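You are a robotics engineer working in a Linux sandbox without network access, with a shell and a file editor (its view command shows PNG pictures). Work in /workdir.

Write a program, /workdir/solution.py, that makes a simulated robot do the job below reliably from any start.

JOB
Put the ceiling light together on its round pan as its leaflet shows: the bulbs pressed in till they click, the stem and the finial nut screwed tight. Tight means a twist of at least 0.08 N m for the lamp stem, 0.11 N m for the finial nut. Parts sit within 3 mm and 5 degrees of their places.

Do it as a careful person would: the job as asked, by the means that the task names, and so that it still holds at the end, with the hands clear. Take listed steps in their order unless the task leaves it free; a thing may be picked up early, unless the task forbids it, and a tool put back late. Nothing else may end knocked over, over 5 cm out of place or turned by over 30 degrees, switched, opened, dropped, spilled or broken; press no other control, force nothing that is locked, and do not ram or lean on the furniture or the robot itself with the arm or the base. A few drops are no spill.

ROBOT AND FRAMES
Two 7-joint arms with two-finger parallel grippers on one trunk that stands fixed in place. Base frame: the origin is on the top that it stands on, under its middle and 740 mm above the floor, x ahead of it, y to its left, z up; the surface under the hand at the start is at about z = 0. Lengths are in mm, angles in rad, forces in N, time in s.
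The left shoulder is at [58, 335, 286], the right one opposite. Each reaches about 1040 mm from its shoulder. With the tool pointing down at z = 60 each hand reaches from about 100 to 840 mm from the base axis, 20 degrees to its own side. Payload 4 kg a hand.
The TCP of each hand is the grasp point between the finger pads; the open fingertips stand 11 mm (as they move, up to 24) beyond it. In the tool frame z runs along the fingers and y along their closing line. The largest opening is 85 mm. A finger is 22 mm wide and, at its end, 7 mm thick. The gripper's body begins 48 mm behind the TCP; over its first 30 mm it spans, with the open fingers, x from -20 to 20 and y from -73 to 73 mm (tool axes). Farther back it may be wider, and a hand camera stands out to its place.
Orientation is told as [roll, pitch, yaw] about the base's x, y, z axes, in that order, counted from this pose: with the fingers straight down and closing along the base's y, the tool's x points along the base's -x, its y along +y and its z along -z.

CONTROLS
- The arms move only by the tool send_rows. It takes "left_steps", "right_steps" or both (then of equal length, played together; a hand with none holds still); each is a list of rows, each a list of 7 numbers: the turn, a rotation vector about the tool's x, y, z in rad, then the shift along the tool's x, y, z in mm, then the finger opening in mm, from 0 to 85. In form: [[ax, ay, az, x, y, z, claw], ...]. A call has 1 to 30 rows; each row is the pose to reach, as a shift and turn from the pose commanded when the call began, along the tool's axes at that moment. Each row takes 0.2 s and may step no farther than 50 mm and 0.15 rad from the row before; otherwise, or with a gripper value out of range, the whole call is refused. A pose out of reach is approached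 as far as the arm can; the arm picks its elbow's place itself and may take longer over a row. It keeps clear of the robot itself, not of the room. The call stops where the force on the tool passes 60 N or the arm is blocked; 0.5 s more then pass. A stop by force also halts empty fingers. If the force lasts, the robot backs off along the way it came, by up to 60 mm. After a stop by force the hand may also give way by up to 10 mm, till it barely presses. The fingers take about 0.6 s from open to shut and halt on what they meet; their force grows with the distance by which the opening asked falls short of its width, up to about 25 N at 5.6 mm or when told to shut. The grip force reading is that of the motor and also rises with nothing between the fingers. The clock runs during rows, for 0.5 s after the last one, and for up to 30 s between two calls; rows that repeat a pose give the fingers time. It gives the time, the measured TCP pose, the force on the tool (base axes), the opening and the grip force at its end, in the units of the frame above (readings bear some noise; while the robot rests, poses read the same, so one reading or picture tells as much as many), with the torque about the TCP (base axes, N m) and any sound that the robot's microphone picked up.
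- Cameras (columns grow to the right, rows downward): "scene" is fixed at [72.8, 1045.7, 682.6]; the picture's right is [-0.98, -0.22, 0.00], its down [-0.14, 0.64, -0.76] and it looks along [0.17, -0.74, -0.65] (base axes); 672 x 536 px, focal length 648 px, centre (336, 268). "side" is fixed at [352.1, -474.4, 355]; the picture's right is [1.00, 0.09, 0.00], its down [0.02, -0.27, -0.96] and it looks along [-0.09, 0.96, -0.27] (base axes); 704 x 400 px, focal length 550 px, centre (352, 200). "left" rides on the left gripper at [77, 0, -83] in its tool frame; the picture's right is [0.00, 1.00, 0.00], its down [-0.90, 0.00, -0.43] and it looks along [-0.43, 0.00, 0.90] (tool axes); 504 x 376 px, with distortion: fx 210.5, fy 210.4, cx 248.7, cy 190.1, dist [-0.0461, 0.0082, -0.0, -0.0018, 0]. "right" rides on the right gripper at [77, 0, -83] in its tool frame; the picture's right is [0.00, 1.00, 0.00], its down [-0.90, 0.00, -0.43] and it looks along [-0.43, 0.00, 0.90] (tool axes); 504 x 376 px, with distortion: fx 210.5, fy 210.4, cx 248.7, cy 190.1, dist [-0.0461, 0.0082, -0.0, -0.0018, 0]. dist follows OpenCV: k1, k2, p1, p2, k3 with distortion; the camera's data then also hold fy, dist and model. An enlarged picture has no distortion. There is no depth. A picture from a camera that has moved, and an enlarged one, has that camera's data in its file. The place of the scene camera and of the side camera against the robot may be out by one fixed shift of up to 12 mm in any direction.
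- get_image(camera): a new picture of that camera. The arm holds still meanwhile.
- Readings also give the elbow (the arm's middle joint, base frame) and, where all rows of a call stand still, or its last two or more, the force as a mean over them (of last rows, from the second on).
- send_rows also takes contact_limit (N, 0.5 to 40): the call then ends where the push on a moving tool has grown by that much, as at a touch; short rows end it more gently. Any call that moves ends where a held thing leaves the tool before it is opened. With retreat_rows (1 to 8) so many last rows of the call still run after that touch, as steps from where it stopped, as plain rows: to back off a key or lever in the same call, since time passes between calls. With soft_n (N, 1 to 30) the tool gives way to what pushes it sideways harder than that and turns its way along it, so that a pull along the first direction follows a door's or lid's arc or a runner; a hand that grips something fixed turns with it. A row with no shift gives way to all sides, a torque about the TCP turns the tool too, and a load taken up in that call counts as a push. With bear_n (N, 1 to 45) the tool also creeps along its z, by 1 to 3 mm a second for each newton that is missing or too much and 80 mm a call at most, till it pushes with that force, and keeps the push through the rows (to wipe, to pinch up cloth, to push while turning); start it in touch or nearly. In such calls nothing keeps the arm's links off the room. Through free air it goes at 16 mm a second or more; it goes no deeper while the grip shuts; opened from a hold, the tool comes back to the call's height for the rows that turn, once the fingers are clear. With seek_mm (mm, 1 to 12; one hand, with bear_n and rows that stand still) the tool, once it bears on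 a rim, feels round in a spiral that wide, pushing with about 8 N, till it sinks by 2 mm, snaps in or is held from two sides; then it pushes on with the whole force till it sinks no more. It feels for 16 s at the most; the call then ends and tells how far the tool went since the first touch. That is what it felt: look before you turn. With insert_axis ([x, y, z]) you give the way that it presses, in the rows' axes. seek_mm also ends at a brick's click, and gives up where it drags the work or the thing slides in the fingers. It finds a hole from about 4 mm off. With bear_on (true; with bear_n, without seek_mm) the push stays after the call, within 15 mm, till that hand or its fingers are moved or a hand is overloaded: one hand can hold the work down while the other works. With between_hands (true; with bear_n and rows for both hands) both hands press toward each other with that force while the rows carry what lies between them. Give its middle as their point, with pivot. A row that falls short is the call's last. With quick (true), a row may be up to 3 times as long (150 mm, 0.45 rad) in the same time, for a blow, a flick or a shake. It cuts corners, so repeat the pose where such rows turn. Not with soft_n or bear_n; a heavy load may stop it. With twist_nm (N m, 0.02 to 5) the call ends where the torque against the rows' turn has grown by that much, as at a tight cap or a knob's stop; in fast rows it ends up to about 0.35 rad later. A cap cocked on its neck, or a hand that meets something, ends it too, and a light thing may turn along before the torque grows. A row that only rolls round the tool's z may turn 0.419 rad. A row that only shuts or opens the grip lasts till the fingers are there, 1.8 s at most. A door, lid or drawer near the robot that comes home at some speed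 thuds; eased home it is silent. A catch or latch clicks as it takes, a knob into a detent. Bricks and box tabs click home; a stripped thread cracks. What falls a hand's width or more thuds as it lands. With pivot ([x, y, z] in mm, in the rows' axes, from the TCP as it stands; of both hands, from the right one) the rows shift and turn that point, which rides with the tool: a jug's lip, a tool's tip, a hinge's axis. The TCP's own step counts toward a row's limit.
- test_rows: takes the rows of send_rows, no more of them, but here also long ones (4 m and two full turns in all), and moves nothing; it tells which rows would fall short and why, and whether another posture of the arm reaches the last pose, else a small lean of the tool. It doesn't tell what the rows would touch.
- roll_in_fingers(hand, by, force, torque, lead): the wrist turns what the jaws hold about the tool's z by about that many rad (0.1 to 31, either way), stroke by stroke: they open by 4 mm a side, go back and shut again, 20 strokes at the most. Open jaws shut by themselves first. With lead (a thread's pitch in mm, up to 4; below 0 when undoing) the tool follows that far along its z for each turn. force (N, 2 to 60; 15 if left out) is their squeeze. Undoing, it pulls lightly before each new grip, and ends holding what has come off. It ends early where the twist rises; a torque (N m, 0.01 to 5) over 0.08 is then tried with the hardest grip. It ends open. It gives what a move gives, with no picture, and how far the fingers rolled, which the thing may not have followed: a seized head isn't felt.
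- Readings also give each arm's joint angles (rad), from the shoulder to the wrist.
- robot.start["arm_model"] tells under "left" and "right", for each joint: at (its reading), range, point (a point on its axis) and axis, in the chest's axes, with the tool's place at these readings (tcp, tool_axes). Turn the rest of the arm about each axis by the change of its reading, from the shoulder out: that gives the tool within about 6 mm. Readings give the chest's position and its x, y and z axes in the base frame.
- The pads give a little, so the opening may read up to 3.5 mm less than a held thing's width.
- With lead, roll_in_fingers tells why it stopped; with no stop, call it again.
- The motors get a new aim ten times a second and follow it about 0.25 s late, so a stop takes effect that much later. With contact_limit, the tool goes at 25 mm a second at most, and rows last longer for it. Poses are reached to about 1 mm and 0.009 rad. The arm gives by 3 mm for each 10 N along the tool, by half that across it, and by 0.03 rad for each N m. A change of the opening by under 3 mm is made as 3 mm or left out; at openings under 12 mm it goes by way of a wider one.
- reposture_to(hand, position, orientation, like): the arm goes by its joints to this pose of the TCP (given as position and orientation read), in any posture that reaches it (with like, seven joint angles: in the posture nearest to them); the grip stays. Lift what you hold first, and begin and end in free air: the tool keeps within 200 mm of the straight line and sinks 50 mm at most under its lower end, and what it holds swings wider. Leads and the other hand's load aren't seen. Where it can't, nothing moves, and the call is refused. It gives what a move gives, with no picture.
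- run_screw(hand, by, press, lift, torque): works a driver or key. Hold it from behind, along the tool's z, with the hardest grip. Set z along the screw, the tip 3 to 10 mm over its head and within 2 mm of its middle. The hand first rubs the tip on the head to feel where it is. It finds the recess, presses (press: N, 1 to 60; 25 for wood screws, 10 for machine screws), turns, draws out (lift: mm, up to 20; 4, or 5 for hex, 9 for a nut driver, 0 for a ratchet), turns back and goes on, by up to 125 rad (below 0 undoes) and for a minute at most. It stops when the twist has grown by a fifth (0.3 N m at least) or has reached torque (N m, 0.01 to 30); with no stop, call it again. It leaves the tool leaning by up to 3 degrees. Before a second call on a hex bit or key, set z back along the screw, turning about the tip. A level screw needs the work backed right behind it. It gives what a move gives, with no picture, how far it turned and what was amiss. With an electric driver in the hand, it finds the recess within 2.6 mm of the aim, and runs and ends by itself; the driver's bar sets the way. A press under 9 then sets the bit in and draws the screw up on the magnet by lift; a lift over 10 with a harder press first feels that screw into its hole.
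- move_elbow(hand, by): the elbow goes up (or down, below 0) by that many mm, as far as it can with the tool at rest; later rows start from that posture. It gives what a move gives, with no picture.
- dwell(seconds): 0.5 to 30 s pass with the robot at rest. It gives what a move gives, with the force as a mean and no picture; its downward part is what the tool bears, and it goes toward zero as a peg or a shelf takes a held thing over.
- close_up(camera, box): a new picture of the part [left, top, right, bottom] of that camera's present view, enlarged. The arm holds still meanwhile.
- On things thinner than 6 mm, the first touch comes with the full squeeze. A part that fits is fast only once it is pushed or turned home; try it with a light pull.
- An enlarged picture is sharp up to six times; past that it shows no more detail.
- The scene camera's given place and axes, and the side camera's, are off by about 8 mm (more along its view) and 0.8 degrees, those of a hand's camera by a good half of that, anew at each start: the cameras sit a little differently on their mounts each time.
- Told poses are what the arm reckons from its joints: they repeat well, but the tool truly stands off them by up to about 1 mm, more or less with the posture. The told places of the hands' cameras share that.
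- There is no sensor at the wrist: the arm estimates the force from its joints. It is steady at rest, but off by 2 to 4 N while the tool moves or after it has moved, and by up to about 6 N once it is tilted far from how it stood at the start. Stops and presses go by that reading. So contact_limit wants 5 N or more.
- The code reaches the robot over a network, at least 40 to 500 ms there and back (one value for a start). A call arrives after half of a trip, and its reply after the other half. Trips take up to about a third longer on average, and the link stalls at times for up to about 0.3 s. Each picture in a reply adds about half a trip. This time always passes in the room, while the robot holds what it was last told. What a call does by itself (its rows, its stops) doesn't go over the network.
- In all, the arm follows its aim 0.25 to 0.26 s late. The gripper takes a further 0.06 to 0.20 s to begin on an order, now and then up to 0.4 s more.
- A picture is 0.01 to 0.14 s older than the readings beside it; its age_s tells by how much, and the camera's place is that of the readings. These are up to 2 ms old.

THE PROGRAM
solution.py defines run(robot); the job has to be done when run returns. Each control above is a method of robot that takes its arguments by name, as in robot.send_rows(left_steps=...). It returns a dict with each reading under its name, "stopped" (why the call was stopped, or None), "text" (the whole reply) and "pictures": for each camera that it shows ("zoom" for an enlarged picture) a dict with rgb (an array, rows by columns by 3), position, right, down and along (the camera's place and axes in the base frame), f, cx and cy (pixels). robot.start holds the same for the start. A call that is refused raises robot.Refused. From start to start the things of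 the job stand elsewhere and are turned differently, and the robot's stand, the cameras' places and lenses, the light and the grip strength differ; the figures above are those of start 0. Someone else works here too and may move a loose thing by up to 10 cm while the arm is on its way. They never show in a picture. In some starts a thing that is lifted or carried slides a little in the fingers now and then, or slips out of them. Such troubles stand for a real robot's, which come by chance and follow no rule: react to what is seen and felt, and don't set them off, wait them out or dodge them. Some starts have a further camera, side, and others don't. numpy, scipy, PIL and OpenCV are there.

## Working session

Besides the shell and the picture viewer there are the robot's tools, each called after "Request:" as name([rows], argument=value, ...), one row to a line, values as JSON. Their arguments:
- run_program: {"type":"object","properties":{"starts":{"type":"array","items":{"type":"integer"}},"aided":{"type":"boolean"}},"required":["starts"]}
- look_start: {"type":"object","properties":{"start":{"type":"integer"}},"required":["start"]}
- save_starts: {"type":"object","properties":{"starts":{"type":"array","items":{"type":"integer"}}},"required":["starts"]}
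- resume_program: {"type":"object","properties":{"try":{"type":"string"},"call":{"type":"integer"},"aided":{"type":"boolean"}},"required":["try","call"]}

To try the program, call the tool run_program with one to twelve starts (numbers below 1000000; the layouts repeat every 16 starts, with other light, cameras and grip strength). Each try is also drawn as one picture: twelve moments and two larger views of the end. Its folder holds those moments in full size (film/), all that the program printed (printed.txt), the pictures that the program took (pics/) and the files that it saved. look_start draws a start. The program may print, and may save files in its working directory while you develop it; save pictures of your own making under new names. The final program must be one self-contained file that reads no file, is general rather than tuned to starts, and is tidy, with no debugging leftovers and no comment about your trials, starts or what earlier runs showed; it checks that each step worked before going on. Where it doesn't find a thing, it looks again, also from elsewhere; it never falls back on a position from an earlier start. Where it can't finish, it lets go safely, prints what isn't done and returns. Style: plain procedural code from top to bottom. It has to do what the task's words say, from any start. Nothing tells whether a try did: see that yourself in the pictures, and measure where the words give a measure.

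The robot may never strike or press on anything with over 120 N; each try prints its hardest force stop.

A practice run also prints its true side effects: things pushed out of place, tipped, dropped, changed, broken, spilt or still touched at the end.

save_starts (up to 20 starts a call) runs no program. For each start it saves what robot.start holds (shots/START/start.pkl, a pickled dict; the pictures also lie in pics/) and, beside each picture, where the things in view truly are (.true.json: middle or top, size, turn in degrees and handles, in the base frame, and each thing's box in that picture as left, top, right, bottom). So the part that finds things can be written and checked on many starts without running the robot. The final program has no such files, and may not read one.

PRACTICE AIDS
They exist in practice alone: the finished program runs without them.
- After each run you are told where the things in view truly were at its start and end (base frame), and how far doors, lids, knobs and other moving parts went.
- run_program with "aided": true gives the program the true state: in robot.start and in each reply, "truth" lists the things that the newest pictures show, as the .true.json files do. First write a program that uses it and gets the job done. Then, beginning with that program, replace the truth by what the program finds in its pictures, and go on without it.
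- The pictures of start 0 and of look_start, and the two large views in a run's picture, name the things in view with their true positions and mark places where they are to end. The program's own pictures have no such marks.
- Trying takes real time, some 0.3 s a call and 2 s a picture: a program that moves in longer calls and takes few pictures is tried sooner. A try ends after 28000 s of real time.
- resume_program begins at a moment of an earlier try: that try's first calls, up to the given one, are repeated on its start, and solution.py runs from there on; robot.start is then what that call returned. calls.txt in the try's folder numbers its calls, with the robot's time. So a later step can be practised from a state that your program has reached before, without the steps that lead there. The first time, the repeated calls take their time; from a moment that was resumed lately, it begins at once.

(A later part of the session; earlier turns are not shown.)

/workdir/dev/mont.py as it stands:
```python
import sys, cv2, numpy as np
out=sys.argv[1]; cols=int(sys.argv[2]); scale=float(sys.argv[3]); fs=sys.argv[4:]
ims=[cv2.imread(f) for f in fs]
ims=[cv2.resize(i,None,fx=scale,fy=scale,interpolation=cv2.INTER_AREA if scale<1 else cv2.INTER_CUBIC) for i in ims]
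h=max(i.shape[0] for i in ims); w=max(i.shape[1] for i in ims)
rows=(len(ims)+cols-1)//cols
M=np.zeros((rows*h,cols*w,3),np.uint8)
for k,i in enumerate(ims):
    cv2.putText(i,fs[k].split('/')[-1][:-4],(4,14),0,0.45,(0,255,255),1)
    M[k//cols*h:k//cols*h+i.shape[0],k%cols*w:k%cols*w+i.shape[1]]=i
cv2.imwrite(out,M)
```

Request:
run_program(starts=[32,33,34,35,37,38,39,42])

```text
start 32: the program ran to its end; ended at 1743 s after 854 calls; force stops 0; side effects: none; picture: runs/026_start32/film.png
truly, at the start (base frame, mm): lamp pan middle [238.0, 350.0, 15.0], turned -96.0 degrees; reflector middle [143.0, 122.0, 20.0], turned 164.0 degrees; dome shade middle [174.0, 603.0, 59.0], turned 10.0 degrees; trim ring middle [421.0, 505.0, 4.0], turned -91.0 degrees; light bulb middle [417.0, 504.0, 19.0], turned 83.0 degrees; light bulb middle [521.0, 134.0, 11.0], turned -31.0 degrees; light bulb middle [296.0, 121.0, 11.0], turned -180.0 degrees; lamp stem middle [419.0, 375.0, 68.0], turned -105.0 degrees; finial nut middle [480.0, 286.0, 13.0], turned 6.0 degrees; sign post middle [355.0, -20.0, 47.0], turned -90.0 degrees; zero tile middle [359.0, -108.0, 38.0], turned -90.0 degrees; ball cap middle [270.0, -25.0, 18.0], turned -90.0 degrees; bulb block middle [420.0, 210.0, 9.0], turned -90.0 degrees; nine tile middle [359.0, -160.0, 38.0], turned -90.0 degrees; five tile middle [359.0, -212.0, 38.0], turned -90.0 degrees; stem block middle [419.0, 375.0, 13.0], turned -105.0 degrees
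truly, at the end (base frame, mm): lamp pan middle [237.0, 350.0, 15.0], turned -96.0 degrees; reflector middle [237.0, 350.0, 28.0], turned -96.0 degrees; dome shade middle [238.0, 350.0, 67.0], turned -56.0 degrees; trim ring middle [237.0, 350.0, 130.0], turned -102.0 degrees; light bulb middle [194.0, 354.0, 50.0], turned -96.0 degrees; light bulb middle [255.0, 310.0, 50.0], turned 84.0 degrees; light bulb middle [262.0, 385.0, 50.0], turned -96.0 degrees; lamp stem middle [237.0, 350.0, 79.0], turned -114.0 degrees; finial nut middle [237.0, 349.0, 153.0], turned 5.0 degrees; six tile middle [359.0, -472.0, 38.0], turned -90.0 degrees; three tile middle [359.0, -420.0, 38.0], turned -90.0 degrees
reflector [ 0.1  0.3 -0.2]
the bulb didn't go down into its place
bulb [ 0.2 -0.   1. ]
bulb [-0.  -0.1  0.8]
the bulb isn't where it was
the right arm stopped on its way: row 1 (row 1: the arm would meet the other arm; short by 41.0 mm and 0.0 rad)
the bulb didn't go down into its place
the right arm stopped on its way: row 1 (row 1: the arm would meet the other arm; short by 38.0 mm and 0.0 rad)
the bulb didn't go down into its place
bulb [-0.3 -0.2  0.7]
stem [-0.   0.3  1.1]
dome [ 0.   1.7 -0.1]
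the ring didn't go down into its place
the ring didn't go down into its place
ring [-2.  -0.9 -4.1]
the finial slipped out of the left hand
finial [ 2.7  0.2 -3.7]

start 33: the program ran to its end; ended at 1325 s after 531 calls; force stops 0; side effects: none; picture: runs/026_start33/film.png
truly, at the start (base frame, mm): lamp pan middle [290.0, 113.0, 15.0], turned -88.0 degrees; reflector middle [216.0, -137.0, 20.0], turned 134.0 degrees; dome shade middle [321.0, 357.0, 59.0], turned 14.0 degrees; trim ring middle [442.0, 202.0, 4.0], turned -64.0 degrees; light bulb middle [391.0, 167.0, 11.0], turned 13.0 degrees; light bulb middle [542.0, -161.0, 11.0], turned -30.0 degrees; light bulb middle [473.0, 12.0, 11.0], turned 105.0 degrees; lamp stem middle [464.0, 70.0, 68.0], turned -86.0 degrees; finial nut middle [469.0, 396.0, 13.0], turned 142.0 degrees; bulb block middle [420.0, -90.0, 9.0], turned -90.0 degrees; stem block middle [464.0, 70.0, 13.0], turned -86.0 degrees; leaflet middle [619.0, 110.0, 133.0], turned -90.0 degrees; sign post middle [355.0, -320.0, 47.0], turned -90.0 degrees
truly, at the end (base frame, mm): lamp pan middle [289.0, 114.0, 15.0], turned -92.0 degrees; reflector middle [290.0, 114.0, 28.0], turned -92.0 degrees; dome shade middle [290.0, 114.0, 67.0], turned -45.0 degrees; trim ring middle [290.0, 115.0, 130.0], turned -37.0 degrees; light bulb middle [246.0, 116.0, 50.0], turned 85.0 degrees; light bulb middle [310.0, 76.0, 50.0], turned 88.0 degrees; light bulb middle [312.0, 151.0, 50.0], turned 90.0 degrees; lamp stem middle [289.0, 114.0, 79.0], turned -71.0 degrees; finial nut middle [289.0, 114.0, 153.0], turned 105.0 degrees; three tile middle [359.0, -720.0, 38.0], turned -90.0 degrees; zero tile middle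 [359.0, -668.0, 38.0], turned -90.0 degrees; six tile middle [359.0, -772.0, 38.0], turned -90.0 degrees; two tile middle [359.0, -616.0, 38.0], turned -90.0 degrees; sign plinth middle [250.0, -590.0, 19.0], turned -90.0 degrees; dollar tile middle [359.0, -564.0, 38.0], turned -90.0 degrees; tile rack middle [360.0, -590.0, 8.0], turned -90.0 degrees
reflector [0.2 0.8 0.6]
bulb [0.2 0.2 0.4]
bulb [0.  0.  0.9]
bulb [-0.3  0.1  0.4]
stem [-0.2  0.1  0.6]
the dome didn't go down into its place
the dome didn't go down into its place
dome [-0.2  0.5 -1.2]
the ring didn't go down into its place
ring [-0.7 -1.1 -3.7]
the finial isn't where it was
finial [-0.6  2.5  0.5]

start 34: the program ran to its end; ended at 1052 s after 395 calls; force stops 0; side effects: none; picture: runs/026_start34/film.png
truly, at the start (base frame, mm): lamp pan middle [227.0, 103.0, 15.0], turned 10.0 degrees; reflector middle [209.0, -188.0, 20.0], turned 179.0 degrees; dome shade middle [276.0, 356.0, 59.0], turned 154.0 degrees; trim ring middle [430.0, 359.0, 4.0], turned 88.0 degrees; light bulb middle [412.0, -280.0, 11.0], turned 81.0 degrees; light bulb middle [508.0, -245.0, 11.0], turned 19.0 degrees; light bulb middle [430.0, -220.0, 11.0], turned 137.0 degrees; lamp stem middle [442.0, 30.0, 68.0], turned -94.0 degrees; finial nut middle [410.0, 124.0, 13.0], turned -22.0 degrees; leaflet middle [619.0, 110.0, 133.0], turned -90.0 degrees; bulb block middle [420.0, -90.0, 9.0], turned -90.0 degrees; stem block middle [442.0, 30.0, 13.0], turned -94.0 degrees; sign post middle [355.0, -320.0, 47.0], turned -90.0 degrees; ball cap middle [270.0, -325.0, 18.0], turned -90.0 degrees; zero tile middle [359.0, -408.0, 38.0], turned -90.0 degrees
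truly, at the end (base frame, mm): lamp pan middle [227.0, 102.0, 15.0], turned 8.0 degrees; reflector middle [228.0, 101.0, 28.0], turned 8.0 degrees; dome shade middle [228.0, 101.0, 67.0], turned 102.0 degrees; trim ring middle [227.0, 101.0, 130.0], turned 26.0 degrees; light bulb middle [187.0, 118.0, 50.0], turned -173.0 degrees; light bulb middle [234.0, 59.0, 50.0], turned -172.0 degrees; lamp stem middle [227.0, 102.0, 79.0], turned -64.0 degrees; finial nut middle [227.0, 102.0, 153.0], turned 161.0 degrees; three tile middle [359.0, -720.0, 38.0], turned -90.0 degrees; zero tile middle [359.0, -668.0, 38.0], turned -90.0 degrees; six tile middle [359.0, -772.0, 38.0], turned -90.0 degrees; two tile middle [359.0, -616.0, 38.0], turned -90.0 degrees; sign plinth middle [250.0, -590.0, 19.0], turned -90.0 degrees; dollar tile middle [359.0, -564.0, 38.0], turned -90.0 degrees; tile rack middle [360.0, -590.0, 8.0], turned -90.0 degrees; five tile middle [359.0, -512.0, 38.0], turned -90.0 degrees
reflector [-0.1 -0.9  0.5]
bulb [-0.2 -0.2  0.2]
bulb [-0.2 -0.2 -0.1]
bulb [ 0.  -0.3 -0.3]
stem [ 0.2 -0.3  1.4]
the dome didn't go down into its place
dome [ 0.  -0.1 -0.8]
ring [ 0.1 -0.5 -0.2]
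finial [ 0.  -0.3  0.1]

start 35: the program ran to its end; ended at 885 s after 401 calls; force stops 0; side effects: none; picture: runs/026_start35/film.png
truly, at the start (base frame, mm): lamp pan middle [305.0, 10.0, 15.0], turned -90.0 degrees; reflector middle [247.0, -223.0, 20.0], turned -16.0 degrees; dome shade middle [384.0, 291.0, 59.0], turned -177.0 degrees; trim ring middle [477.0, 119.0, 4.0], turned -113.0 degrees; light bulb middle [465.0, -106.0, 11.0], turned 38.0 degrees; light bulb middle [382.0, -358.0, 11.0], turned -110.0 degrees; light bulb middle [368.0, -152.0, 11.0], turned 169.0 degrees; lamp stem middle [473.0, 1.0, 68.0], turned -97.0 degrees; finial nut middle [395.0, 148.0, 13.0], turned 59.0 degrees; leaflet middle [616.0, 0.0, 133.0], turned -90.0 degrees; bulb block middle [420.0, -190.0, 9.0], turned -90.0 degrees; stem block middle [473.0, 1.0, 13.0], turned -97.0 degrees; sign post middle [355.0, -420.0, 47.0], turned -90.0 degrees
truly, at the end (base frame, mm): lamp pan middle [306.0, 8.0, 15.0], turned -89.0 degrees; reflector middle [307.0, 7.0, 28.0], turned -89.0 degrees; dome shade middle [307.0, 8.0, 67.0], turned 122.0 degrees; trim ring middle [306.0, 8.0, 130.0], turned -108.0 degrees; light bulb middle [263.0, 7.0, 50.0], turned -88.0 degrees; light bulb middle [327.0, 46.0, 50.0], turned 91.0 degrees; light bulb middle [329.0, -29.0, 50.0], turned 91.0 degrees; lamp stem middle [306.0, 8.0, 79.0], turned -109.0 degrees; finial nut middle [306.0, 8.0, 153.0], turned 167.0 degrees; two tile middle [360.0, -716.0, 38.0], turned -90.0 degrees; dollar tile middle [360.0, -664.0, 38.0], turned -90.0 degrees; zero tile middle [360.0, -768.0, 38.0], turned -90.0 degrees; sign plinth middle [250.0, -690.0, 19.0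], turned -90.0 degrees; five tile middle [360.0, -612.0, 38.0], turned -90.0 degrees; three tile middle [360.0, -820.0, 38.0], turned -90.0 degrees; tile rack middle [360.0, -690.0, 8.0], turned -90.0 degrees
reflector [0.8 0.4 0.3]
bulb [-0.2  0.5  0. ]
bulb [-0.3  0.4  0.4]
bulb [-0.4 -0.5  0.5]
stem [0.3 0.1 0.8]
dome [-0.   0.1 -0.7]
ring [-0.9 -0.3 -0.3]
finial [-0.1  0.  -0. ]

start 37: the program did not end by itself; ended at 24316 s after 12667 calls; force stops 0; side effects: light bulb2 is still touched; picture: runs/026_start37/film.png
truly, at the start (base frame, mm): lamp pan middle [275.0, 438.0, 15.0], turned -93.0 degrees; reflector middle [198.0, 197.0, 20.0], turned 98.0 degrees; dome shade middle [258.0, 726.0, 59.0], turned -6.0 degrees; trim ring middle [337.0, 250.0, 4.0], turned -26.0 degrees; light bulb middle [462.0, 363.0, 11.0], turned 102.0 degrees; light bulb middle [414.0, 73.0, 11.0], turned 18.0 degrees; light bulb middle [469.0, 308.0, 11.0], turned 152.0 degrees; lamp stem middle [433.0, 425.0, 68.0], turned -100.0 degrees; finial nut middle [426.0, 756.0, 13.0], turned 57.0 degrees; stem block middle [433.0, 425.0, 13.0], turned -100.0 degrees; leaflet middle [613.0, 456.0, 133.0], turned -92.0 degrees; sign post middle [355.0, 30.0, 47.0], turned -90.0 degrees; zero tile middle [359.0, -58.0, 38.0], turned -90.0 degrees; nine tile middle [359.0, -110.0, 38.0], turned -90.0 degrees; ball cap middle [270.0, 25.0, 18.0], turned -90.0 degrees; bulb block middle [420.0, 260.0, 9.0], turned -90.0 degrees
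truly, at the end (base frame, mm): lamp pan middle [275.0, 438.0, 15.0], turned -93.0 degrees; reflector middle [275.0, 439.0, 28.0], turned -93.0 degrees; dome shade middle [258.0, 726.0, 59.0], turned -6.0 degrees; trim ring middle [337.0, 250.0, 4.0], turned -26.0 degrees; light bulb middle [462.0, 363.0, 11.0], turned 102.0 degrees; light bulb middle [329.0, 108.0, 55.0], turned 150.0 degrees; light bulb middle [469.0, 308.0, 11.0], turned 152.0 degrees; lamp stem middle [433.0, 425.0, 68.0], turned -100.0 degrees; finial nut middle [426.0, 756.0, 13.0], turned 57.0 degrees; sign post middle [355.0, 30.0, 47.0], turned -90.0 degrees; ball cap middle [270.0, 25.0, 18.0], turned -90.0 degrees; zero tile middle [359.0, -58.0, 38.0], turned -90.0 degrees; bulb block middle [420.0, 260.0, 9.0], turned -90.0 degrees; nine tile middle [359.0, -110.0, 38.0], turned -90.0 degrees; five tile middle [359.0, -162.0, 38.0], turned -90.0 degrees; dollar tile middle [359.0, -214.0, 38.0], turned -90.0 degrees
reflector [-0.4  0.5  0.5]
the right hand didn't get hold of the bulb

start 38: the program ran to its end; ended at 960 s after 423 calls; force stops 0; side effects: none; picture: runs/026_start38/film.png
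truly, at the start (base frame, mm): lamp pan middle [305.0, 10.0, 15.0], turned -90.0 degrees; reflector middle [252.0, -265.0, 20.0], turned -73.0 degrees; dome shade middle [345.0, 254.0, 59.0], turned -137.0 degrees; trim ring middle [143.0, -60.0, 4.0], turned 7.0 degrees; light bulb middle [466.0, -211.0, 11.0], turned -19.0 degrees; light bulb middle [150.0, -52.0, 19.0], turned -86.0 degrees; light bulb middle [499.0, -123.0, 10.0], turned 40.0 degrees; lamp stem middle [472.0, -16.0, 68.0], turned -108.0 degrees; finial nut middle [464.0, 51.0, 13.0], turned 96.0 degrees; bulb block middle [420.0, -190.0, 9.0], turned -90.0 degrees; stem block middle [472.0, -16.0, 13.0], turned -108.0 degrees; leaflet middle [619.0, 10.0, 133.0], turned -90.0 degrees; sign post middle [355.0, -420.0, 47.0], turned -90.0 degrees; ball cap middle [270.0, -425.0, 18.0], turned -90.0 degrees
truly, at the end (base frame, mm): lamp pan middle [305.0, 10.0, 15.0], turned -94.0 degrees; reflector middle [305.0, 10.0, 28.0], turned -95.0 degrees; dome shade middle [305.0, 11.0, 67.0], turned -146.0 degrees; trim ring middle [304.0, 10.0, 130.0], turned 23.0 degrees; light bulb middle [262.0, 13.0, 50.0], turned -93.0 degrees; light bulb middle [329.0, 46.0, 50.0], turned -93.0 degrees; light bulb middle [324.0, -28.0, 50.0], turned -93.0 degrees; lamp stem middle [305.0, 10.0, 79.0], turned -94.0 degrees; finial nut middle [305.0, 10.0, 153.0], turned 88.0 degrees; two tile middle [360.0, -716.0, 38.0], turned -90.0 degrees; dollar tile middle [360.0, -664.0, 38.0], turned -90.0 degrees; zero tile middle [360.0, -768.0, 38.0], turned -90.0 degrees; sign plinth middle [250.0, -690.0, 19.0], turned -90.0 degrees; five tile middle [360.0, -612.0, 38.0], turned -90.0 degrees; three tile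 middle [360.0, -820.0, 38.0], turned -90.0 degrees; tile rack middle [360.0, -690.0, 8.0], turned -90.0 degrees
the reflector didn't go down into its place
reflector [ 0.1 -0.2  0.4]
bulb [-0.1 -0.3  0. ]
bulb [ 0.1 -0.2  0.3]
bulb [-0.3 -0.6 -0.2]
stem [-0.1  0.9  0.3]
dome [-0.1  0.4 -0.6]
ring [-0.4 -0.2  0.3]
finial [-0.5  1.6 -0.3]

start 39: the program ran to its end; ended at 1046 s after 481 calls; force stops 0; side effects: none; picture: runs/026_start39/film.png
truly, at the start (base frame, mm): lamp pan middle [286.0, 137.0, 15.0], turned -92.0 degrees; reflector middle [267.0, -175.0, 20.0], turned -96.0 degrees; dome shade middle [263.0, 366.0, 59.0], turned -11.0 degrees; trim ring middle [446.0, 150.0, 4.0], turned 66.0 degrees; light bulb middle [521.0, -158.0, 11.0], turned 57.0 degrees; light bulb middle [357.0, -47.0, 11.0], turned -174.0 degrees; light bulb middle [101.0, 80.0, 11.0], turned 90.0 degrees; lamp stem middle [469.0, 37.0, 68.0], turned -81.0 degrees; finial nut middle [429.0, 311.0, 13.0], turned -30.0 degrees; bulb block middle [420.0, -90.0, 9.0], turned -90.0 degrees; stem block middle [469.0, 37.0, 13.0], turned -81.0 degrees; leaflet middle [611.0, 132.0, 133.0], turned -89.0 degrees; sign post middle [355.0, -320.0, 47.0], turned -90.0 degrees; ball cap middle [270.0, -325.0, 18.0], turned -90.0 degrees
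truly, at the end (base frame, mm): lamp pan middle [285.0, 137.0, 15.0], turned -92.0 degrees; reflector middle [286.0, 137.0, 28.0], turned -92.0 degrees; dome shade middle [285.0, 137.0, 67.0], turned -78.0 degrees; trim ring middle [285.0, 137.0, 130.0], turned 48.0 degrees; light bulb middle [308.0, 173.0, 50.0], turned -92.0 degrees; light bulb middle [305.0, 99.0, 50.0], turned -95.0 degrees; lamp stem middle [285.0, 137.0, 79.0], turned -69.0 degrees; finial nut middle [285.0, 137.0, 153.0], turned 102.0 degrees; three tile middle [359.0, -720.0, 38.0], turned -90.0 degrees; zero tile middle [359.0, -668.0, 38.0], turned -90.0 degrees; six tile middle [359.0, -772.0, 38.0], turned -90.0 degrees; two tile middle [359.0, -616.0, 38.0], turned -90.0 degrees; sign plinth middle [250.0, -590.0, 19.0], turned -90.0 degrees; dollar tile middle [359.0, -564.0, 38.0], turned -90.0 degrees; tile rack middle [360.0, -590.0, 8.0], turned -90.0 degrees; five tile middle [359.0, -512.0, 38.0], turned -90.0 degrees
the reflector slipped out of the left hand
reflector [-0.1  0.5  0.2]
bulb [0.1 0.  1.1]
bulb [ 0.1 -0.2  0.6]
bulb [-0.3  0.3  0.6]
stem [-0.2  0.8  0.2]
dome [-0.3 -0.4 -1. ]
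ring [-0.3  0.4 -0.2]
finial [-0.3  2.7  1.3]

start 42: the program ran to its end; ended at 1071 s after 475 calls; force stops 0; side effects: none; picture: runs/026_start42/film.png
truly, at the start (base frame, mm): lamp pan middle [223.0, 467.0, 15.0], turned 175.0 degrees; reflector middle [259.0, 210.0, 20.0], turned -7.0 degrees; dome shade middle [196.0, 746.0, 59.0], turned 156.0 degrees; trim ring middle [448.0, 612.0, 4.0], turned -72.0 degrees; light bulb middle [395.0, 730.0, 11.0], turned 31.0 degrees; light bulb middle [613.0, 285.0, 11.0], turned -25.0 degrees; light bulb middle [478.0, 192.0, 11.0], turned 77.0 degrees; lamp stem middle [468.0, 477.0, 68.0], turned -91.0 degrees; finial nut middle [404.0, 437.0, 13.0], turned -147.0 degrees; stem block middle [468.0, 477.0, 13.0], turned -91.0 degrees; leaflet middle [613.0, 537.0, 133.0], turned -90.0 degrees; sign post middle [355.0, 80.0, 47.0], turned -90.0 degrees; zero tile middle [359.0, -8.0, 38.0], turned -90.0 degrees; nine tile middle [359.0, -60.0, 38.0], turned -90.0 degrees; bulb block middle [420.0, 310.0, 9.0], turned -90.0 degrees; ball cap middle [270.0, 75.0, 18.0], turned -90.0 degrees
truly, at the end (base frame, mm): lamp pan middle [224.0, 470.0, 15.0], turned 166.0 degrees; reflector middle [224.0, 471.0, 28.0], turned 166.0 degrees; dome shade middle [223.0, 471.0, 67.0], turned 127.0 degrees; trim ring middle [224.0, 470.0, 130.0], turned -62.0 degrees; light bulb middle [254.0, 440.0, 50.0], turned 164.0 degrees; light bulb middle [182.0, 458.0, 50.0], turned -14.0 degrees; light bulb middle [235.0, 512.0, 50.0], turned -15.0 degrees; lamp stem middle [224.0, 470.0, 79.0], turned -79.0 degrees; finial nut middle [224.0, 470.0, 153.0], turned -102.0 degrees; stem block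 middle [468.0, 477.0, 13.0], turned -91.0 degrees
the reflector didn't go down into its place
reflector [-0.5 -0.6  0.4]
the bulb didn't go down into its place
bulb [-0.2 -0.3  0.4]
the right arm stopped on its way: row 1 (row 1: the arm would meet the other arm; short by 39.0 mm and 0.0 rad)
bulb [-0.8 -1.3  0.5]
bulb [-0.2 -0.3  0.6]
stem [ 0.7  0.6 -0.1]
dome [-0.8  0.3 -0.7]
ring [-0.5  0.7 -0.3]
finial [-0.2  0.2  0.2]
```

```bash
cd /workdir; grep -v "^   #" runs/026_start37/log.txt | grep -v "sight_load share" | cut -c1-170 | sed -n '/== pick \[.bulb/,$p' | head -70; du -sh runs/026_start37; df -h /workdir | tail -1
```

```text
== pick ['bulb'] after call 116
   plan bulb [457.3, 281.5, 9.8] [26.9, 111.4, 112.8]: cost 3.97 left width 21.0 spot [190.  50.]
   plan bulb [434.6, 357.8, 10.5] [63.0, 78.2, 78.2]: cost 4.81 left width 60.8 spot [164.  35.]
   plan bulb [404.7, 101.0, 10.7] [89.7, 17.9, 17.7]: cost 3.23 right width 21.0 spot [345. 146.]
      fit f123_013_sight_part share 0.95 [401.7, 102.0, 10.7] [86.8, -54.9, 84.7] moved [-0.6, 0.2, 0.0]
== put_down ['right'] after call 127
== pick ['bulb'] after call 132
   plan bulb [457.3, 281.5, 9.8] [26.9, 111.4, 112.8]: cost 3.89 left width 21.0 spot [450.  60.]
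   plan bulb [434.6, 357.8, 10.5] [63.0, 78.2, 78.2]: cost 4.81 left width 60.8 spot [465.   4.]
   plan bulb [345.2, 146.3, 10.5] [87.8, -23.5, -23.5]: cost 0.05 right width 21.0 spot None
      fit f137_014_sight_part share 0.91 [347.2, 145.0, 10.5] [57.7, -71.1, 32.6] moved [-0.9, 0.3, -0.0]
!! TROUBLE in pick: the right hand didn't get hold of the bulb
== recover [] after call 141
   MAP pan [277.0, 439.6, 0.6] [0.0, 0.0, -92.4] 
      dome [259.7, 726.2, 61.0] 
      stem [434.5, 426.0, 68.6] 
      bulb [306.1, 54.3, 9.8] 
      bulb [471.1, 308.5, 9.9] 
      bulb [464.5, 364.2, 10.4] 
      finial [427.9, 757.3, 13.9] 
      ring [339.4, 250.7, 3.9]
== pick ['bulb'] after call 210
   plan bulb [316.7, 82.8, 9.7] [88.7, -16.1, -16.1]: cost 3.61 right width 21.0 spot [345. 136.]
   plan bulb [457.4, 281.4, 10.1] [26.9, 112.6, 112.1]: cost 11.92 left width 21.0 spot [450.  60.]
   plan bulb [434.8, 357.7, 10.0] [62.6, 77.7, 78.6]: cost 4.85 left width 60.8 spot [465.   4.]
      fit f217_015_sight_part share 0.92 [314.8, 84.3, 10.5] [8.2, -107.6, 97.5] moved [0.5, 0.7, 0.8]
== put_down ['right'] after call 221
== pick ['bulb'] after call 226
   plan bulb [457.4, 281.4, 10.1] [26.9, 112.6, 112.1]: cost 11.92 left width 21.0 spot [450.  60.]
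   plan bulb [434.8, 357.7, 10.0] [62.6, 77.7, 78.6]: cost 4.85 left width 60.8 spot [465.   4.]
   plan bulb [345.2, 136.3, 10.5] [87.8, -23.5, -23.5]: cost 2.55 right width 21.0 spot [345. 136.]
      fit f231_016_sight_part share 0.92 [344.5, 136.9, 10.6] [2.3, -104.4, 89.8] moved [0.1, 0.5, 0.1]
== put_down ['right'] after call 235
== pick ['bulb'] after call 240
   plan bulb [457.4, 281.4, 10.1] [26.9, 112.6, 112.1]: cost 11.92 left width 21.0 spot [450.  60.]
   plan bulb [434.8, 357.7, 10.0] [62.6, 77.7, 78.6]: cost 4.85 left width 60.8 spot [465.   4.]
   plan bulb [345.2, 136.3, 10.5] [87.8, -23.5, -23.5]: cost 2.55 right width 21.0 spot [345. 136.]
      fit f245_017_sight_part share 0.93 [345.1, 137.4, 10.8] [1.7, -104.4, 89.3] moved [-0.1, 0.3, 0.3]
== put_down ['right'] after call 249
== pick ['bulb'] after call 254
   plan bulb [457.4, 281.4, 10.1] [26.9, 112.6, 112.1]: cost 11.92 left width 21.0 spot [450.  60.]
   plan bulb [434.8, 357.7, 10.0] [62.6, 77.7, 78.6]: cost 4.85 left width 60.8 spot [465.   4.]
   plan bulb [345.2, 136.3, 10.5] [87.8, -23.5, -23.5]: cost 2.55 right width 21.0 spot [345. 136.]
      fit f259_018_sight_part share 0.93 [345.9, 136.3, 10.7] [1.5, -104.2, 89.2] moved [-0.1, -0.0, 0.2]
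== put_down ['right'] after call 263
== pick ['bulb'] after call 268
   plan bulb [457.4, 281.4, 10.1] [26.9, 112.6, 112.1]: cost 11.92 left width 21.0 spot [450.  60.]
   plan bulb [434.8, 357.7, 10.0] [62.6, 77.7, 78.6]: cost 4.85 left width 60.8 spot [465.   4.]
   plan bulb [345.2, 136.3, 10.5] [87.8, -23.5, -23.5]: cost 2.55 right width 21.0 spot [345. 136.]
      fit f273_019_sight_part share 0.93 [345.3, 136.1, 10.9] [1.5, -104.2, 89.0] moved [0.1, -0.3, 0.4]
== put_down ['right'] after call 277
== pick ['bulb'] after call 282
   plan bulb [457.4, 281.4, 10.1] [26.9, 112.6, 112.1]: cost 11.92 left width 21.0 spot [450.  60.]
   plan bulb [434.8, 357.7, 10.0] [62.6, 77.7, 78.6]: cost 4.85 left width 60.8 spot [465.   4.]
   plan bulb [345.2, 136.3, 10.5] [87.8, -23.5, -23.5]: cost 2.55 right width 21.0 spot [345. 136.]
      fit f287_020_sight_part share 0.90 [344.0, 137.1, 10.8] [1.1, -104.7, 90.8] moved [-0.4, -0.0, 0.3]
== put_down ['right'] after call 291
== pick ['bulb'] after call 296
   plan bulb [457.4, 281.4, 10.1] [26.9, 112.6, 112.1]: cost 11.92 left width 21.0 spot [450.  60.]
   plan bulb [434.8, 357.7, 10.0] [62.6, 77.7, 78.6]: cost 4.85 left width 60.8 spot [465.   4.]
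   plan bulb [345.2, 136.3, 10.5] [87.8, -23.5, -23.5]: cost 2.55 right width 21.0 spot [345. 136.]
      fit f301_021_sight_part share 0.94 [346.4, 136.3, 10.6] [1.1, -104.2, 89.0] moved [0.4, 0.0, 0.1]
== put_down ['right'] after call 305
== pick ['bulb'] after call 310
   plan bulb [457.4, 281.4, 10.1] [26.9, 112.6, 112.1]: cost 11.92 left width 21.0 spot [450.  60.]
   plan bulb [434.8, 357.7, 10.0] [62.6, 77.7, 78.6]: cost 4.85 left width 60.8 spot [465.   4.]
   plan bulb [345.2, 136.3, 10.5] [87.8, -23.5, -23.5]: cost 2.55 right width 21.0 spot [345. 136.]
      fit f315_022_sight_part share 0.94 [344.9, 136.2, 10.4] [1.8, -104.3, 89.3] moved [-0.3, -0.2, -0.1]
== put_down ['right'] after call 319
== pick ['bulb'] after call 324
257M	runs/026_start37
/dev/vda        252G  4.9G   77G   6% /
```

```bash
cd /workdir && rm -rf runs/026_start37/pics runs/026_start37/f[0-9][0-9][0-9][0-9]* && for r in 33 34 35 38; do echo "--- $r"; sed -n "/== pick \['dome/,/== pick \['ring/p" runs/026_start$r/log.txt | grep -E "lamp share|rel |high|contact_limit|part share" | cut -c1-150; done
```

```text
--- 33
      fit f303_072_sight_part share 0.98 [321.1, 357.3, -0.7] [-0.0, -0.0, -2.1] moved [-0.5, -0.1, -1.2]
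   #305 715.7 send{'contact_limit': 6} l [320.0, 356.9, 121.4] [0.0, 0.0, -2.92] w46.4 F[0.7, -1.0, 1.3] q3 -0.4 q7 -0.3  
      fit f310_073_sight_lamp share 0.68 [289.9, 114.2, -0.3] [0.0, -0.0, -91.7] moved [0.1, 0.5, -0.0]
      fit f311_074_sight_lamp share 0.49 [290.0, 114.4, 0.1] [0.0, -0.0, -90.8] moved [0.1, 0.2, 0.4]
      rel [0.2, 0.1, 122.3] [178.5, 23.5, -0.0] tilt 0.0
   #318 740.9 send{'contact_limit': 6} l [289.8, 112.8, 154.4] [0.0, 0.0, 2.34] w37.1 F[0.0, 0.7, 1.9] q3 -0.0 q7 0.1 stopped in row 9 (left hand): to
   high 24.1
      fit f330_078_sight_lamp share 0.67 [290.0, 113.8, -0.1] [0.0, -0.0, -91.7] moved [-0.0, 0.4, -0.2]
      fit f331_079_sight_lamp share 0.49 [290.1, 114.1, 0.2] [0.0, -0.0, -91.4] moved [0.1, 0.3, 0.3]
      rel [0.3, 0.1, 122.2] [178.5, 23.5, -0.1] tilt 0.1
   #336 777.4 send{'contact_limit': 6} l [290.5, 113.4, 154.2] [0.0, 0.0, 2.33] w37.1 F[-0.6, -0.8, -1.8] q3 -0.7 q7 -0.3 stopped in row 9 (left hand)
   high 23.7
      fit f346_083_sight_lamp share 0.66 [289.8, 113.8, -0.2] [0.0, -0.0, -91.6] moved [-0.2, -0.3, -0.4]
      fit f347_084_sight_lamp share 0.48 [289.9, 114.0, 0.1] [0.0, -0.0, -90.2] moved [0.0, 0.2, 0.3]
      rel [0.1, 0.1, 122.2] [178.4, 23.5, 0.1] tilt 0.1
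   #352 811.1 send{'contact_limit': 6} l [290.2, 114.6, 130.0] [-0.0, 0.0, 2.35] w37.1 F[-0.4, 0.0, -0.7] q3 -0.6 q7 -0.3 stopped in row 17 (left hand
   high -0.3
      fit f355_088_sight_lamp share 0.74 [290.7, 114.6, -0.1] [0.0, -0.0, -98.8] moved [-0.2, 0.6, -0.2]
      fit f356_089_sight_lamp share 0.36 [290.2, 114.5, 0.3] [0.0, -0.0, -98.8] moved [-0.5, -0.1, 0.4]
      fit f357_090_sight_part share 0.86 [290.6, 114.9, 7.2] [0.0, -0.0, -68.8] moved [-0.4, 0.4, -1.2]
--- 34
      fit f285_070_sight_part share 0.92 [275.8, 354.8, 0.2] [-0.0, -0.0, 0.0] moved [-0.4, 0.1, -0.6]
   #287 697.8 send{'contact_limit': 6} l [276.8, 355.5, 123.4] [-0.0, -0.12, -3.14] w46.5 F[0.9, 0.8, 1.0] q3 0.0 q7 0.1  
      fit f292_071_sight_lamp share 0.70 [226.1, 99.8, 1.1] [-0.0, 0.0, 8.2] moved [1.9, 0.9, 1.9]
      fit f293_072_sight_lamp share 0.54 [226.4, 100.0, 1.0] [-0.0, 0.0, 7.6] moved [0.3, 0.2, -0.1]
      rel [13.7, 0.1, 122.8] [179.6, 0.0, -10.7] tilt 0.1
   #298 717.1 send{'contact_limit': 6} l [228.3, 99.4, 156.4] [-0.01, -0.12, 2.23] w38.3 F[0.6, 0.8, -0.8] q3 -0.4 q7 -0.2 stopped in row 9 (left hand
   high 23.9
      fit f309_076_sight_lamp share 0.68 [225.9, 100.3, 0.9] [-0.0, 0.0, 8.2] moved [-0.5, 0.2, -0.2]
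      fit f310_077_sight_lamp share 0.54 [226.1, 100.5, 0.8] [-0.0, 0.0, 8.3] moved [0.2, 0.3, -0.1]
      rel [13.6, 0.2, 122.8] [179.6, 0.0, -10.6] tilt 0.1
   #315 754.0 send{'contact_limit': 6} l [227.6, 99.7, 131.7] [-0.0, -0.12, 2.24] w38.3 F[0.6, -0.7, -1.8] q3 -0.3 q7 -0.2 stopped in row 17 (left han
   high -0.5
      fit f318_081_sight_lamp share 0.72 [226.4, 100.5, 0.4] [-0.0, 0.0, 5.4] moved [-0.7, -0.0, -0.4]
      fit f319_082_sight_lamp share 0.34 [226.5, 100.6, 0.9] [-0.0, 0.0, 5.4] moved [0.0, 0.1, 0.5]
      fit f320_083_sight_part share 0.80 [226.4, 100.5, 8.1] [-0.0, -0.0, -54.6] moved [-0.1, -0.1, -0.8]
--- 35
      fit f306_072_sight_part share 1.00 [384.5, 291.5, -0.4] [-0.0, -0.1, -0.0] moved [-0.3, 0.0, -0.7]
   #308 593.0 send{'contact_limit': 6} l [384.0, 290.9, 121.7] [0.0, 0.0, -3.14] w46.4 F[0.1, 0.8, -0.3] q3 -0.2 q7 -0.2  
      fit f313_073_sight_lamp share 0.67 [306.9, 8.1, -0.3] [0.0, -0.0, -88.8] moved [0.3, -0.2, 0.0]
      fit f314_074_sight_lamp share 0.53 [307.0, 8.2, -0.2] [0.0, -0.0, -89.0] moved [0.1, 0.1, 0.1]
      rel [0.1, 0.0, 122.3] [180.0, 0.0, -0.0] tilt 0.0
   #319 609.3 send{'contact_limit': 6} l [307.2, 7.7, 130.2] [-0.0, -0.0, 2.11] w37.2 F[3.2, -0.4, -1.7] q3 -0.5 q7 -0.2 stopped in row 17 (left hand)
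   high 0.1
      fit f322_078_sight_lamp share 0.90 [307.2, 8.2, -0.3] [0.0, -0.0, -81.8] moved [0.2, -0.0, -0.1]
      fit f323_079_sight_lamp share 0.44 [307.1, 8.2, 0.1] [0.0, -0.0, -81.8] moved [-0.1, 0.0, 0.4]
      fit f324_080_sight_part share 0.89 [307.2, 8.3, 7.4] [-0.0, -0.0, -51.8] moved [0.1, 0.1, -0.7]
--- 38
      fit f322_081_sight_part share 0.96 [344.0, 254.1, -0.5] [0.0, 0.0, 4.3] moved [-0.1, -0.2, -0.9]
   #324 643.3 send{'contact_limit': 6} r [343.9, 254.8, 121.1] [-0.0, -0.0, -2.02] w46.4 F[0.4, -0.6, -1.4] q3 -0.1 q7 -0.0  
      fit f329_082_sight_lamp share 0.75 [303.2, 10.1, -0.7] [-0.0, -0.0, -93.7] moved [-0.5, 0.4, -0.3]
      fit f330_083_sight_lamp share 0.54 [303.3, 10.1, -0.4] [-0.0, -0.0, -94.2] moved [0.0, 0.0, 0.3]
      rel [-0.4, 0.0, 121.5] [155.9, 90.0, -0.1] tilt 0.1
   #335 660.9 send{'contact_limit': 6} r [304.6, 10.6, 129.8] [-0.0, 0.0, -2.17] w38.7 F[-1.5, 1.1, -3.8] q3 -0.2 q7 -0.1 stopped in row 17 (right han
   high 0.7
      fit f338_087_sight_lamp share 0.87 [304.2, 10.2, -1.0] [-0.0, -0.0, -97.0] moved [-0.1, 0.1, -0.6]
      fit f339_088_sight_lamp share 0.42 [304.3, 9.9, -0.1] [-0.0, -0.0, -97.0] moved [0.1, -0.2, 0.9]
      fit f340_089_sight_part share 0.95 [304.2, 10.3, 7.3] [0.0, -0.0, -7.0] moved [-0.1, -0.4, -0.6]
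```

```bash
cd /workdir && for r in 32 33; do echo "--- $r"; sed -n "/== pick \['ring/,\$p" runs/026_start$r/log.txt | grep -E "lamp share|rel |high|contact_limit|part share|TROUBLE|==|roll|plan|MAP|finial \[" | cut -c1-150 | sed 's/send{.contact_limit.: /feel/; s/      fit //'; done
```

```text
--- 32
== pick ['ring'] after call 659
   plan ring [421.1, 505.4, 1.1] [-0.0, -0.0, 0.2]: cost 0.31 left width 42 spot None
f664_119_sight_part share 0.87 [421.0, 505.2, 0.7] [0.0, -0.1, 0.2] moved [-0.1, -0.2, -0.4]
   #666 1293.7 feel6} l [422.1, 504.8, 24.1] [0.0, -0.12, -2.62] w48.8 F[1.5, 0.2, 0.2] q3 0.0 q7 -0.0  
== fit_load ['left'] after call 668
f671_120_sight_lamp share 0.64 [239.6, 350.5, 3.1] [0.0, -0.0, -102.4] moved [1.1, -0.4, 3.1]
f672_121_sight_lamp share 0.54 [239.4, 350.6, 4.6] [0.0, -0.0, -102.4] moved [-0.2, 0.0, 1.5]
      rel [2.3, -0.1, 23.4] [-171.8, -46.0, 10.4] tilt 0.0
   #675 1304.3 feel6} l [240.9, 350.1, 165.0] [0.0, -0.12, -3.1] w41.6 F[0.5, 0.2, 2.7] q3 -0.1 q7 0.1 stopped in row 5 (left hand):
   high 11.0
!! TROUBLE in fit_load: the ring didn't go down into its place
== recover [] after call 675
== fit_load ['left'] after call 681
f684_125_sight_lamp share 0.64 [239.7, 350.6, 3.5] [0.0, -0.0, -93.8] moved [0.4, 0.1, -1.1]
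f685_126_sight_lamp share 0.48 [239.7, 350.5, 5.0] [0.0, -0.0, -93.8] moved [-0.1, -0.1, 1.6]
      rel [0.5, -0.1, 22.8] [-172.3, -46.2, 8.6] tilt 1.2
   #688 1323.7 feel6} l [242.6, 350.7, 165.1] [0.0, -0.1, -2.95] w40.0 F[0.8, -1.6, 3.7] q3 -0.1 q7 -0.1 stopped in row 5 (left hand
   high 11.3
!! TROUBLE in fit_load: the ring didn't go down into its place
== recover [] after call 688
== fit_load ['left'] after call 694
f697_130_sight_lamp share 0.69 [239.7, 350.8, 3.7] [0.0, -0.0, -98.1] moved [-0.0, -0.7, -1.3]
f698_131_sight_lamp share 0.56 [239.7, 350.8, 5.3] [0.0, -0.0, -98.1] moved [-0.0, -0.0, 1.6]
      rel [0.5, -0.0, 22.8] [-172.3, -46.2, 8.6] tilt 0.0
   #701 1343.1 feel6} l [241.0, 350.1, 155.0] [0.0, -0.1, -3.02] w40.0 F[1.1, 1.0, 2.5] q3 -0.0 q7 0.0 stopped in row 8 (left hand):
   high 1.1
f704_135_sight_lamp share 0.71 [238.6, 350.3, 2.9] [0.0, -0.0, -92.4] moved [-1.1, -0.5, -2.4]
f705_136_sight_lamp share 0.58 [239.5, 350.4, 4.9] [0.0, -0.0, -92.4] moved [0.9, 0.1, 2.0]
f706_137_sight_part share 0.79 [237.3, 350.1, 126.7] [0.1, -0.3, -17.4] moved [-2.2, -0.3, -4.1]
== pick ['finial'] after call 706
   plan finial [477.6, 305.5, 12.9] [90.3, 4.8, 4.8]: cost 2.69 left width 23.0 spot [400.  57.]
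f710_138_sight_part share 0.71 [477.9, 304.6, 12.4] [85.7, -30.8, 39.9] moved [0.3, -0.0, -0.5]
   #712 1360.0 feel6} l [479.0, 306.9, 25.8] [0.0, 0.02, 1.67] w30.0 F[0.9, -0.7, 0.6] q3 -0.2 q7 1.3  
!! TROUBLE in pick: the finial slipped out of the left hand
== recover [] after call 714
   MAP pan [238.1, 354.3, 7.5] [0.0, -0.0, 54.0] 
      finial [490.4, 287.6, 13.2]
== pick ['finial'] after call 786
   plan finial [505.8, 275.5, 13.1] [46.6, -96.0, -96.6]: cost 3.47 left width 26.0 spot [430.  40.]
f791_139_sight_part share 0.82 [506.1, 275.2, 13.6] [-59.9, -67.5, 5.4] moved [0.4, -0.4, 0.5]
   #793 1492.1 feel6} l [494.3, 283.5, 26.3] [-0.0, 0.13, 2.48] w32.8 F[2.1, -0.8, 3.0] q3 -0.0 q7 0.8  
== put_down ['left'] after call 795
   #798 1501.5 feel6} l [415.6, 39.7, 26.3] [0.0, 0.12, 3.14] w26.4 F[0.3, 1.4, 4.8] q3 0.2 q7 -0.6 stopped in row 9 (left hand): to
== pick ['finial'] after call 800
   plan finial [429.6, 40.0, 12.6] [69.3, -69.3, -69.3]: cost 0.06 right width 23.0 spot None
f811_140_sight_part share 0.85 [429.1, 39.4, 12.6] [-35.1, -85.0, 35.2] moved [-0.4, 0.2, 0.0]
   #813 1533.5 feel6} r [432.6, 41.0, 26.2] [-0.0, 0.0, -3.14] w29.6 F[1.3, 2.4, 0.6] q3 -0.2 q7 -1.0  
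== hand_over ['right'] after call 815
      rel [-2.7, 0.0, 13.1] [-69.4, -69.1, 69.1] tilt 0.3
   #825 1555.5 feel6} l [382.1, 37.9, 258.1] [0.78, 0.0, -3.13] w40.0 F[3.2, 0.7, 1.7] q3 -0.6 q7 0.3  
      rel [0.1, -0.0, 35.1] [-0.0, -179.8, -0.0] tilt 0.2
== fit_load ['left'] after call 832
f835_148_sight_lamp share 0.68 [238.7, 350.8, 3.6] [0.0, -0.0, 54.0] moved [-1.4, -0.5, -3.8]
f836_149_sight_lamp share 0.59 [239.2, 350.8, 5.0] [0.0, -0.0, 54.0] moved [0.5, 0.1, 1.3]
      rel [-0.1, -0.0, 35.2] [0.0, -179.9, 0.1] tilt 0.2
   #839 1575.8 feel6} l [238.5, 349.9, 175.6] [0.0, 0.0, -2.98] w25.2 F[-0.4, -0.6, 1.5] q3 -0.4 q7 0.1 stopped in row 5 (left hand)
   high -3.2
   #840 1624.2 roll l [237.1, 349.5, 173.4] [0.0, 0.0, 0.71] w38.0 F[4.5, 0.9, 0.9] q3 0.2 q7 2.5  {'fingers rolled': 12.008, 'strokes': 5}
   #842 1682.6 roll l [237.1, 349.9, 169.8] [-0.01, -0.01, 1.27] w38.0 F[2.0, 1.1, 2.6] q3 0.2 q7 1.9  {'fingers rolled': 12.008, 'strokes': 5}
   #844 1732.5 roll l [236.4, 349.4, 169.4] [0.0, -0.01, -3.04] w38.0 F[0.5, 0.5, 0.0] q3 0.0 q7 0.0 the twist at the wrist rose to the torque asked f
f846_153_sight_lamp share 0.69 [238.6, 349.8, 3.6] [0.0, -0.0, 46.8] moved [-0.6, 0.0, -1.4]
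f847_154_sight_lamp share 0.49 [239.5, 350.2, 3.6] [0.0, -0.0, 46.8] moved [0.9, 0.4, -0.1]
f848_155_sight_part share 0.57 [236.8, 349.9, 133.9] [-0.0, 0.8, -178.2] moved [-1.1, -0.3, -3.7]
--- 33
== pick ['ring'] after call 357
   plan ring [443.4, 202.1, 0.4] [0.0, 0.0, -10.1]: cost 0.01 right width 42 spot None
f365_091_sight_part share 0.88 [441.8, 201.3, 0.3] [0.0, -0.0, -10.1] moved [0.1, 0.0, -0.1]
   #367 845.8 feel6} r [442.3, 201.4, 23.3] [0.0, -0.0, -2.27] w49.3 F[1.1, -1.1, -1.4] q3 -0.5 q7 -0.3  
== fit_load ['right'] after call 369
f372_092_sight_lamp share 0.62 [290.2, 116.0, 4.4] [0.0, -0.0, -96.0] moved [0.0, 0.5, 4.0]
f373_093_sight_lamp share 0.47 [290.0, 116.0, 4.5] [0.0, -0.0, -96.0] moved [-0.3, 0.0, 0.1]
      rel [-0.2, 0.1, 22.8] [-155.7, -89.9, 0.4] tilt 0.3
   #376 859.5 feel6} r [290.4, 116.9, 163.8] [0.0, -0.0, -1.94] w40.0 F[0.8, 1.0, 0.9] q3 -0.7 q7 -0.3 stopped in row 6 (right hand)
   high 10.5
!! TROUBLE in fit_load: the ring didn't go down into its place
== recover [] after call 376
== fit_load ['right'] after call 383
f389_097_sight_lamp share 0.69 [289.9, 116.1, 4.4] [0.0, -0.0, -93.1] moved [-0.0, 0.1, -0.1]
f390_098_sight_lamp share 0.53 [289.8, 116.2, 4.8] [0.0, -0.0, -93.1] moved [-0.1, 0.1, 0.3]
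      rel [-0.7, 0.1, 22.4] [151.9, 87.7, 7.9] tilt 7.1
   #393 894.9 feel6} r [289.9, 113.5, 149.7] [-0.02, 0.11, -1.88] w40.0 F[-0.7, -2.2, -1.0] q3 -0.1 q7 0.2 stopped in row 9 (right h
   high -3.2
f396_102_sight_lamp share 0.59 [289.5, 115.6, 2.7] [0.0, -0.0, -84.5] moved [-0.3, -0.6, -2.1]
f397_103_sight_lamp share 0.56 [289.8, 115.8, 3.4] [0.0, -0.0, -84.5] moved [0.3, 0.3, 0.8]
f398_104_sight_part share 0.88 [289.5, 114.6, 125.8] [0.1, -0.0, 20.5] moved [-0.3, -1.3, -3.7]
== pick ['finial'] after call 398
   plan finial [458.1, 381.6, 12.5] [36.0, 105.3, 105.7]: cost 0.13 left width 23.0 spot None
f408_105_sight_part share 0.09 [491.7, 408.1, 12.6] [74.6, -50.1, -6.1] moved [1.7, 2.5, 0.1]
!! TROUBLE in sight_part: the finial isn't where it was
== recover [] after call 408
   MAP pan [291.4, 116.7, -3.1] [-0.0, -0.0, 51.2] 
      finial [447.5, 347.8, 12.7]
== pick ['finial'] after call 479
   plan finial [435.3, 332.6, 12.5] [36.7, 104.2, 105.4]: cost 0.17 left width 23.0 spot None
f484_106_sight_part share 0.76 [433.9, 332.0, 12.6] [-98.2, -18.8, -75.9] moved [0.2, 0.2, 0.0]
   #486 1087.4 feel6} l [432.9, 330.0, 25.0] [0.0, 0.0, 0.89] w29.4 F[-0.7, 0.0, -0.5] q3 -0.0 q7 2.2  
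== hand_over ['left'] after call 488
      rel [-2.2, -0.0, 12.7] [-68.9, -68.9, 69.6] tilt 0.5
   #499 1118.2 feel6} r [379.9, -35.4, 255.5] [-0.79, 0.0, 3.13] w40.3 F[3.2, -2.2, -2.2] q3 -0.2 q7 0.5  
      rel [-0.1, 0.0, 35.1] [180.0, -0.0, 0.3] tilt 0.2
== fit_load ['right'] after call 506
f509_114_sight_lamp share 0.81 [288.9, 114.0, -1.0] [-0.0, -0.0, 52.6] moved [0.5, 0.3, 2.0]
f510_115_sight_lamp share 0.48 [288.7, 113.9, -0.1] [-0.0, -0.0, 52.6] moved [-0.1, -0.1, 1.0]
      rel [-0.2, -0.0, 34.4] [180.0, -0.0, 0.3] tilt 0.0
   #513 1144.4 feel6} r [289.2, 114.1, 174.0] [-0.0, 0.01, -1.96] w25.3 F[0.2, -0.6, -0.3] q3 -0.2 q7 -0.0 stopped in row 5 (right h
   high 0.6
   #514 1194.4 roll r [288.6, 114.0, 171.0] [-0.01, -0.01, 1.74] w38.4 F[2.8, -1.0, -0.3] q3 0.5 q7 -2.2  {'fingers rolled': 12.008, 'strokes': 5}
   #516 1254.2 roll r [288.9, 114.2, 168.2] [0.01, 0.0, 2.3] w38.4 F[2.2, -0.2, -0.9] q3 0.3 q7 -1.8  {'fingers rolled': 12.008, 'strokes': 5}
   #518 1296.4 roll r [288.9, 114.2, 166.6] [0.0, 0.01, 2.9] w38.1 F[2.4, -0.7, -0.4] q3 0.2 q7 -1.2 the twist at the wrist rose to the torque asked f
f520_119_sight_lamp share 0.68 [288.7, 114.2, -0.7] [-0.0, -0.0, 44.0] moved [-0.0, 0.4, -0.6]
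f521_120_sight_lamp share 0.39 [291.2, 113.0, -0.6] [-0.0, -0.0, 44.0] moved [2.5, -1.2, 0.1]
f522_121_sight_part share 0.67 [288.8, 113.9, 133.9] [0.3, 0.4, 59.0] moved [-0.1, 0.0, 0.5]
```

```bash
cd /workdir && python3 dev/mont.py view/a.png 3 0.9 runs/026_start32/f67[12]* runs/026_start33/f37[23]* runs/026_start33/f52[01]*
```

```text
(no output)
```

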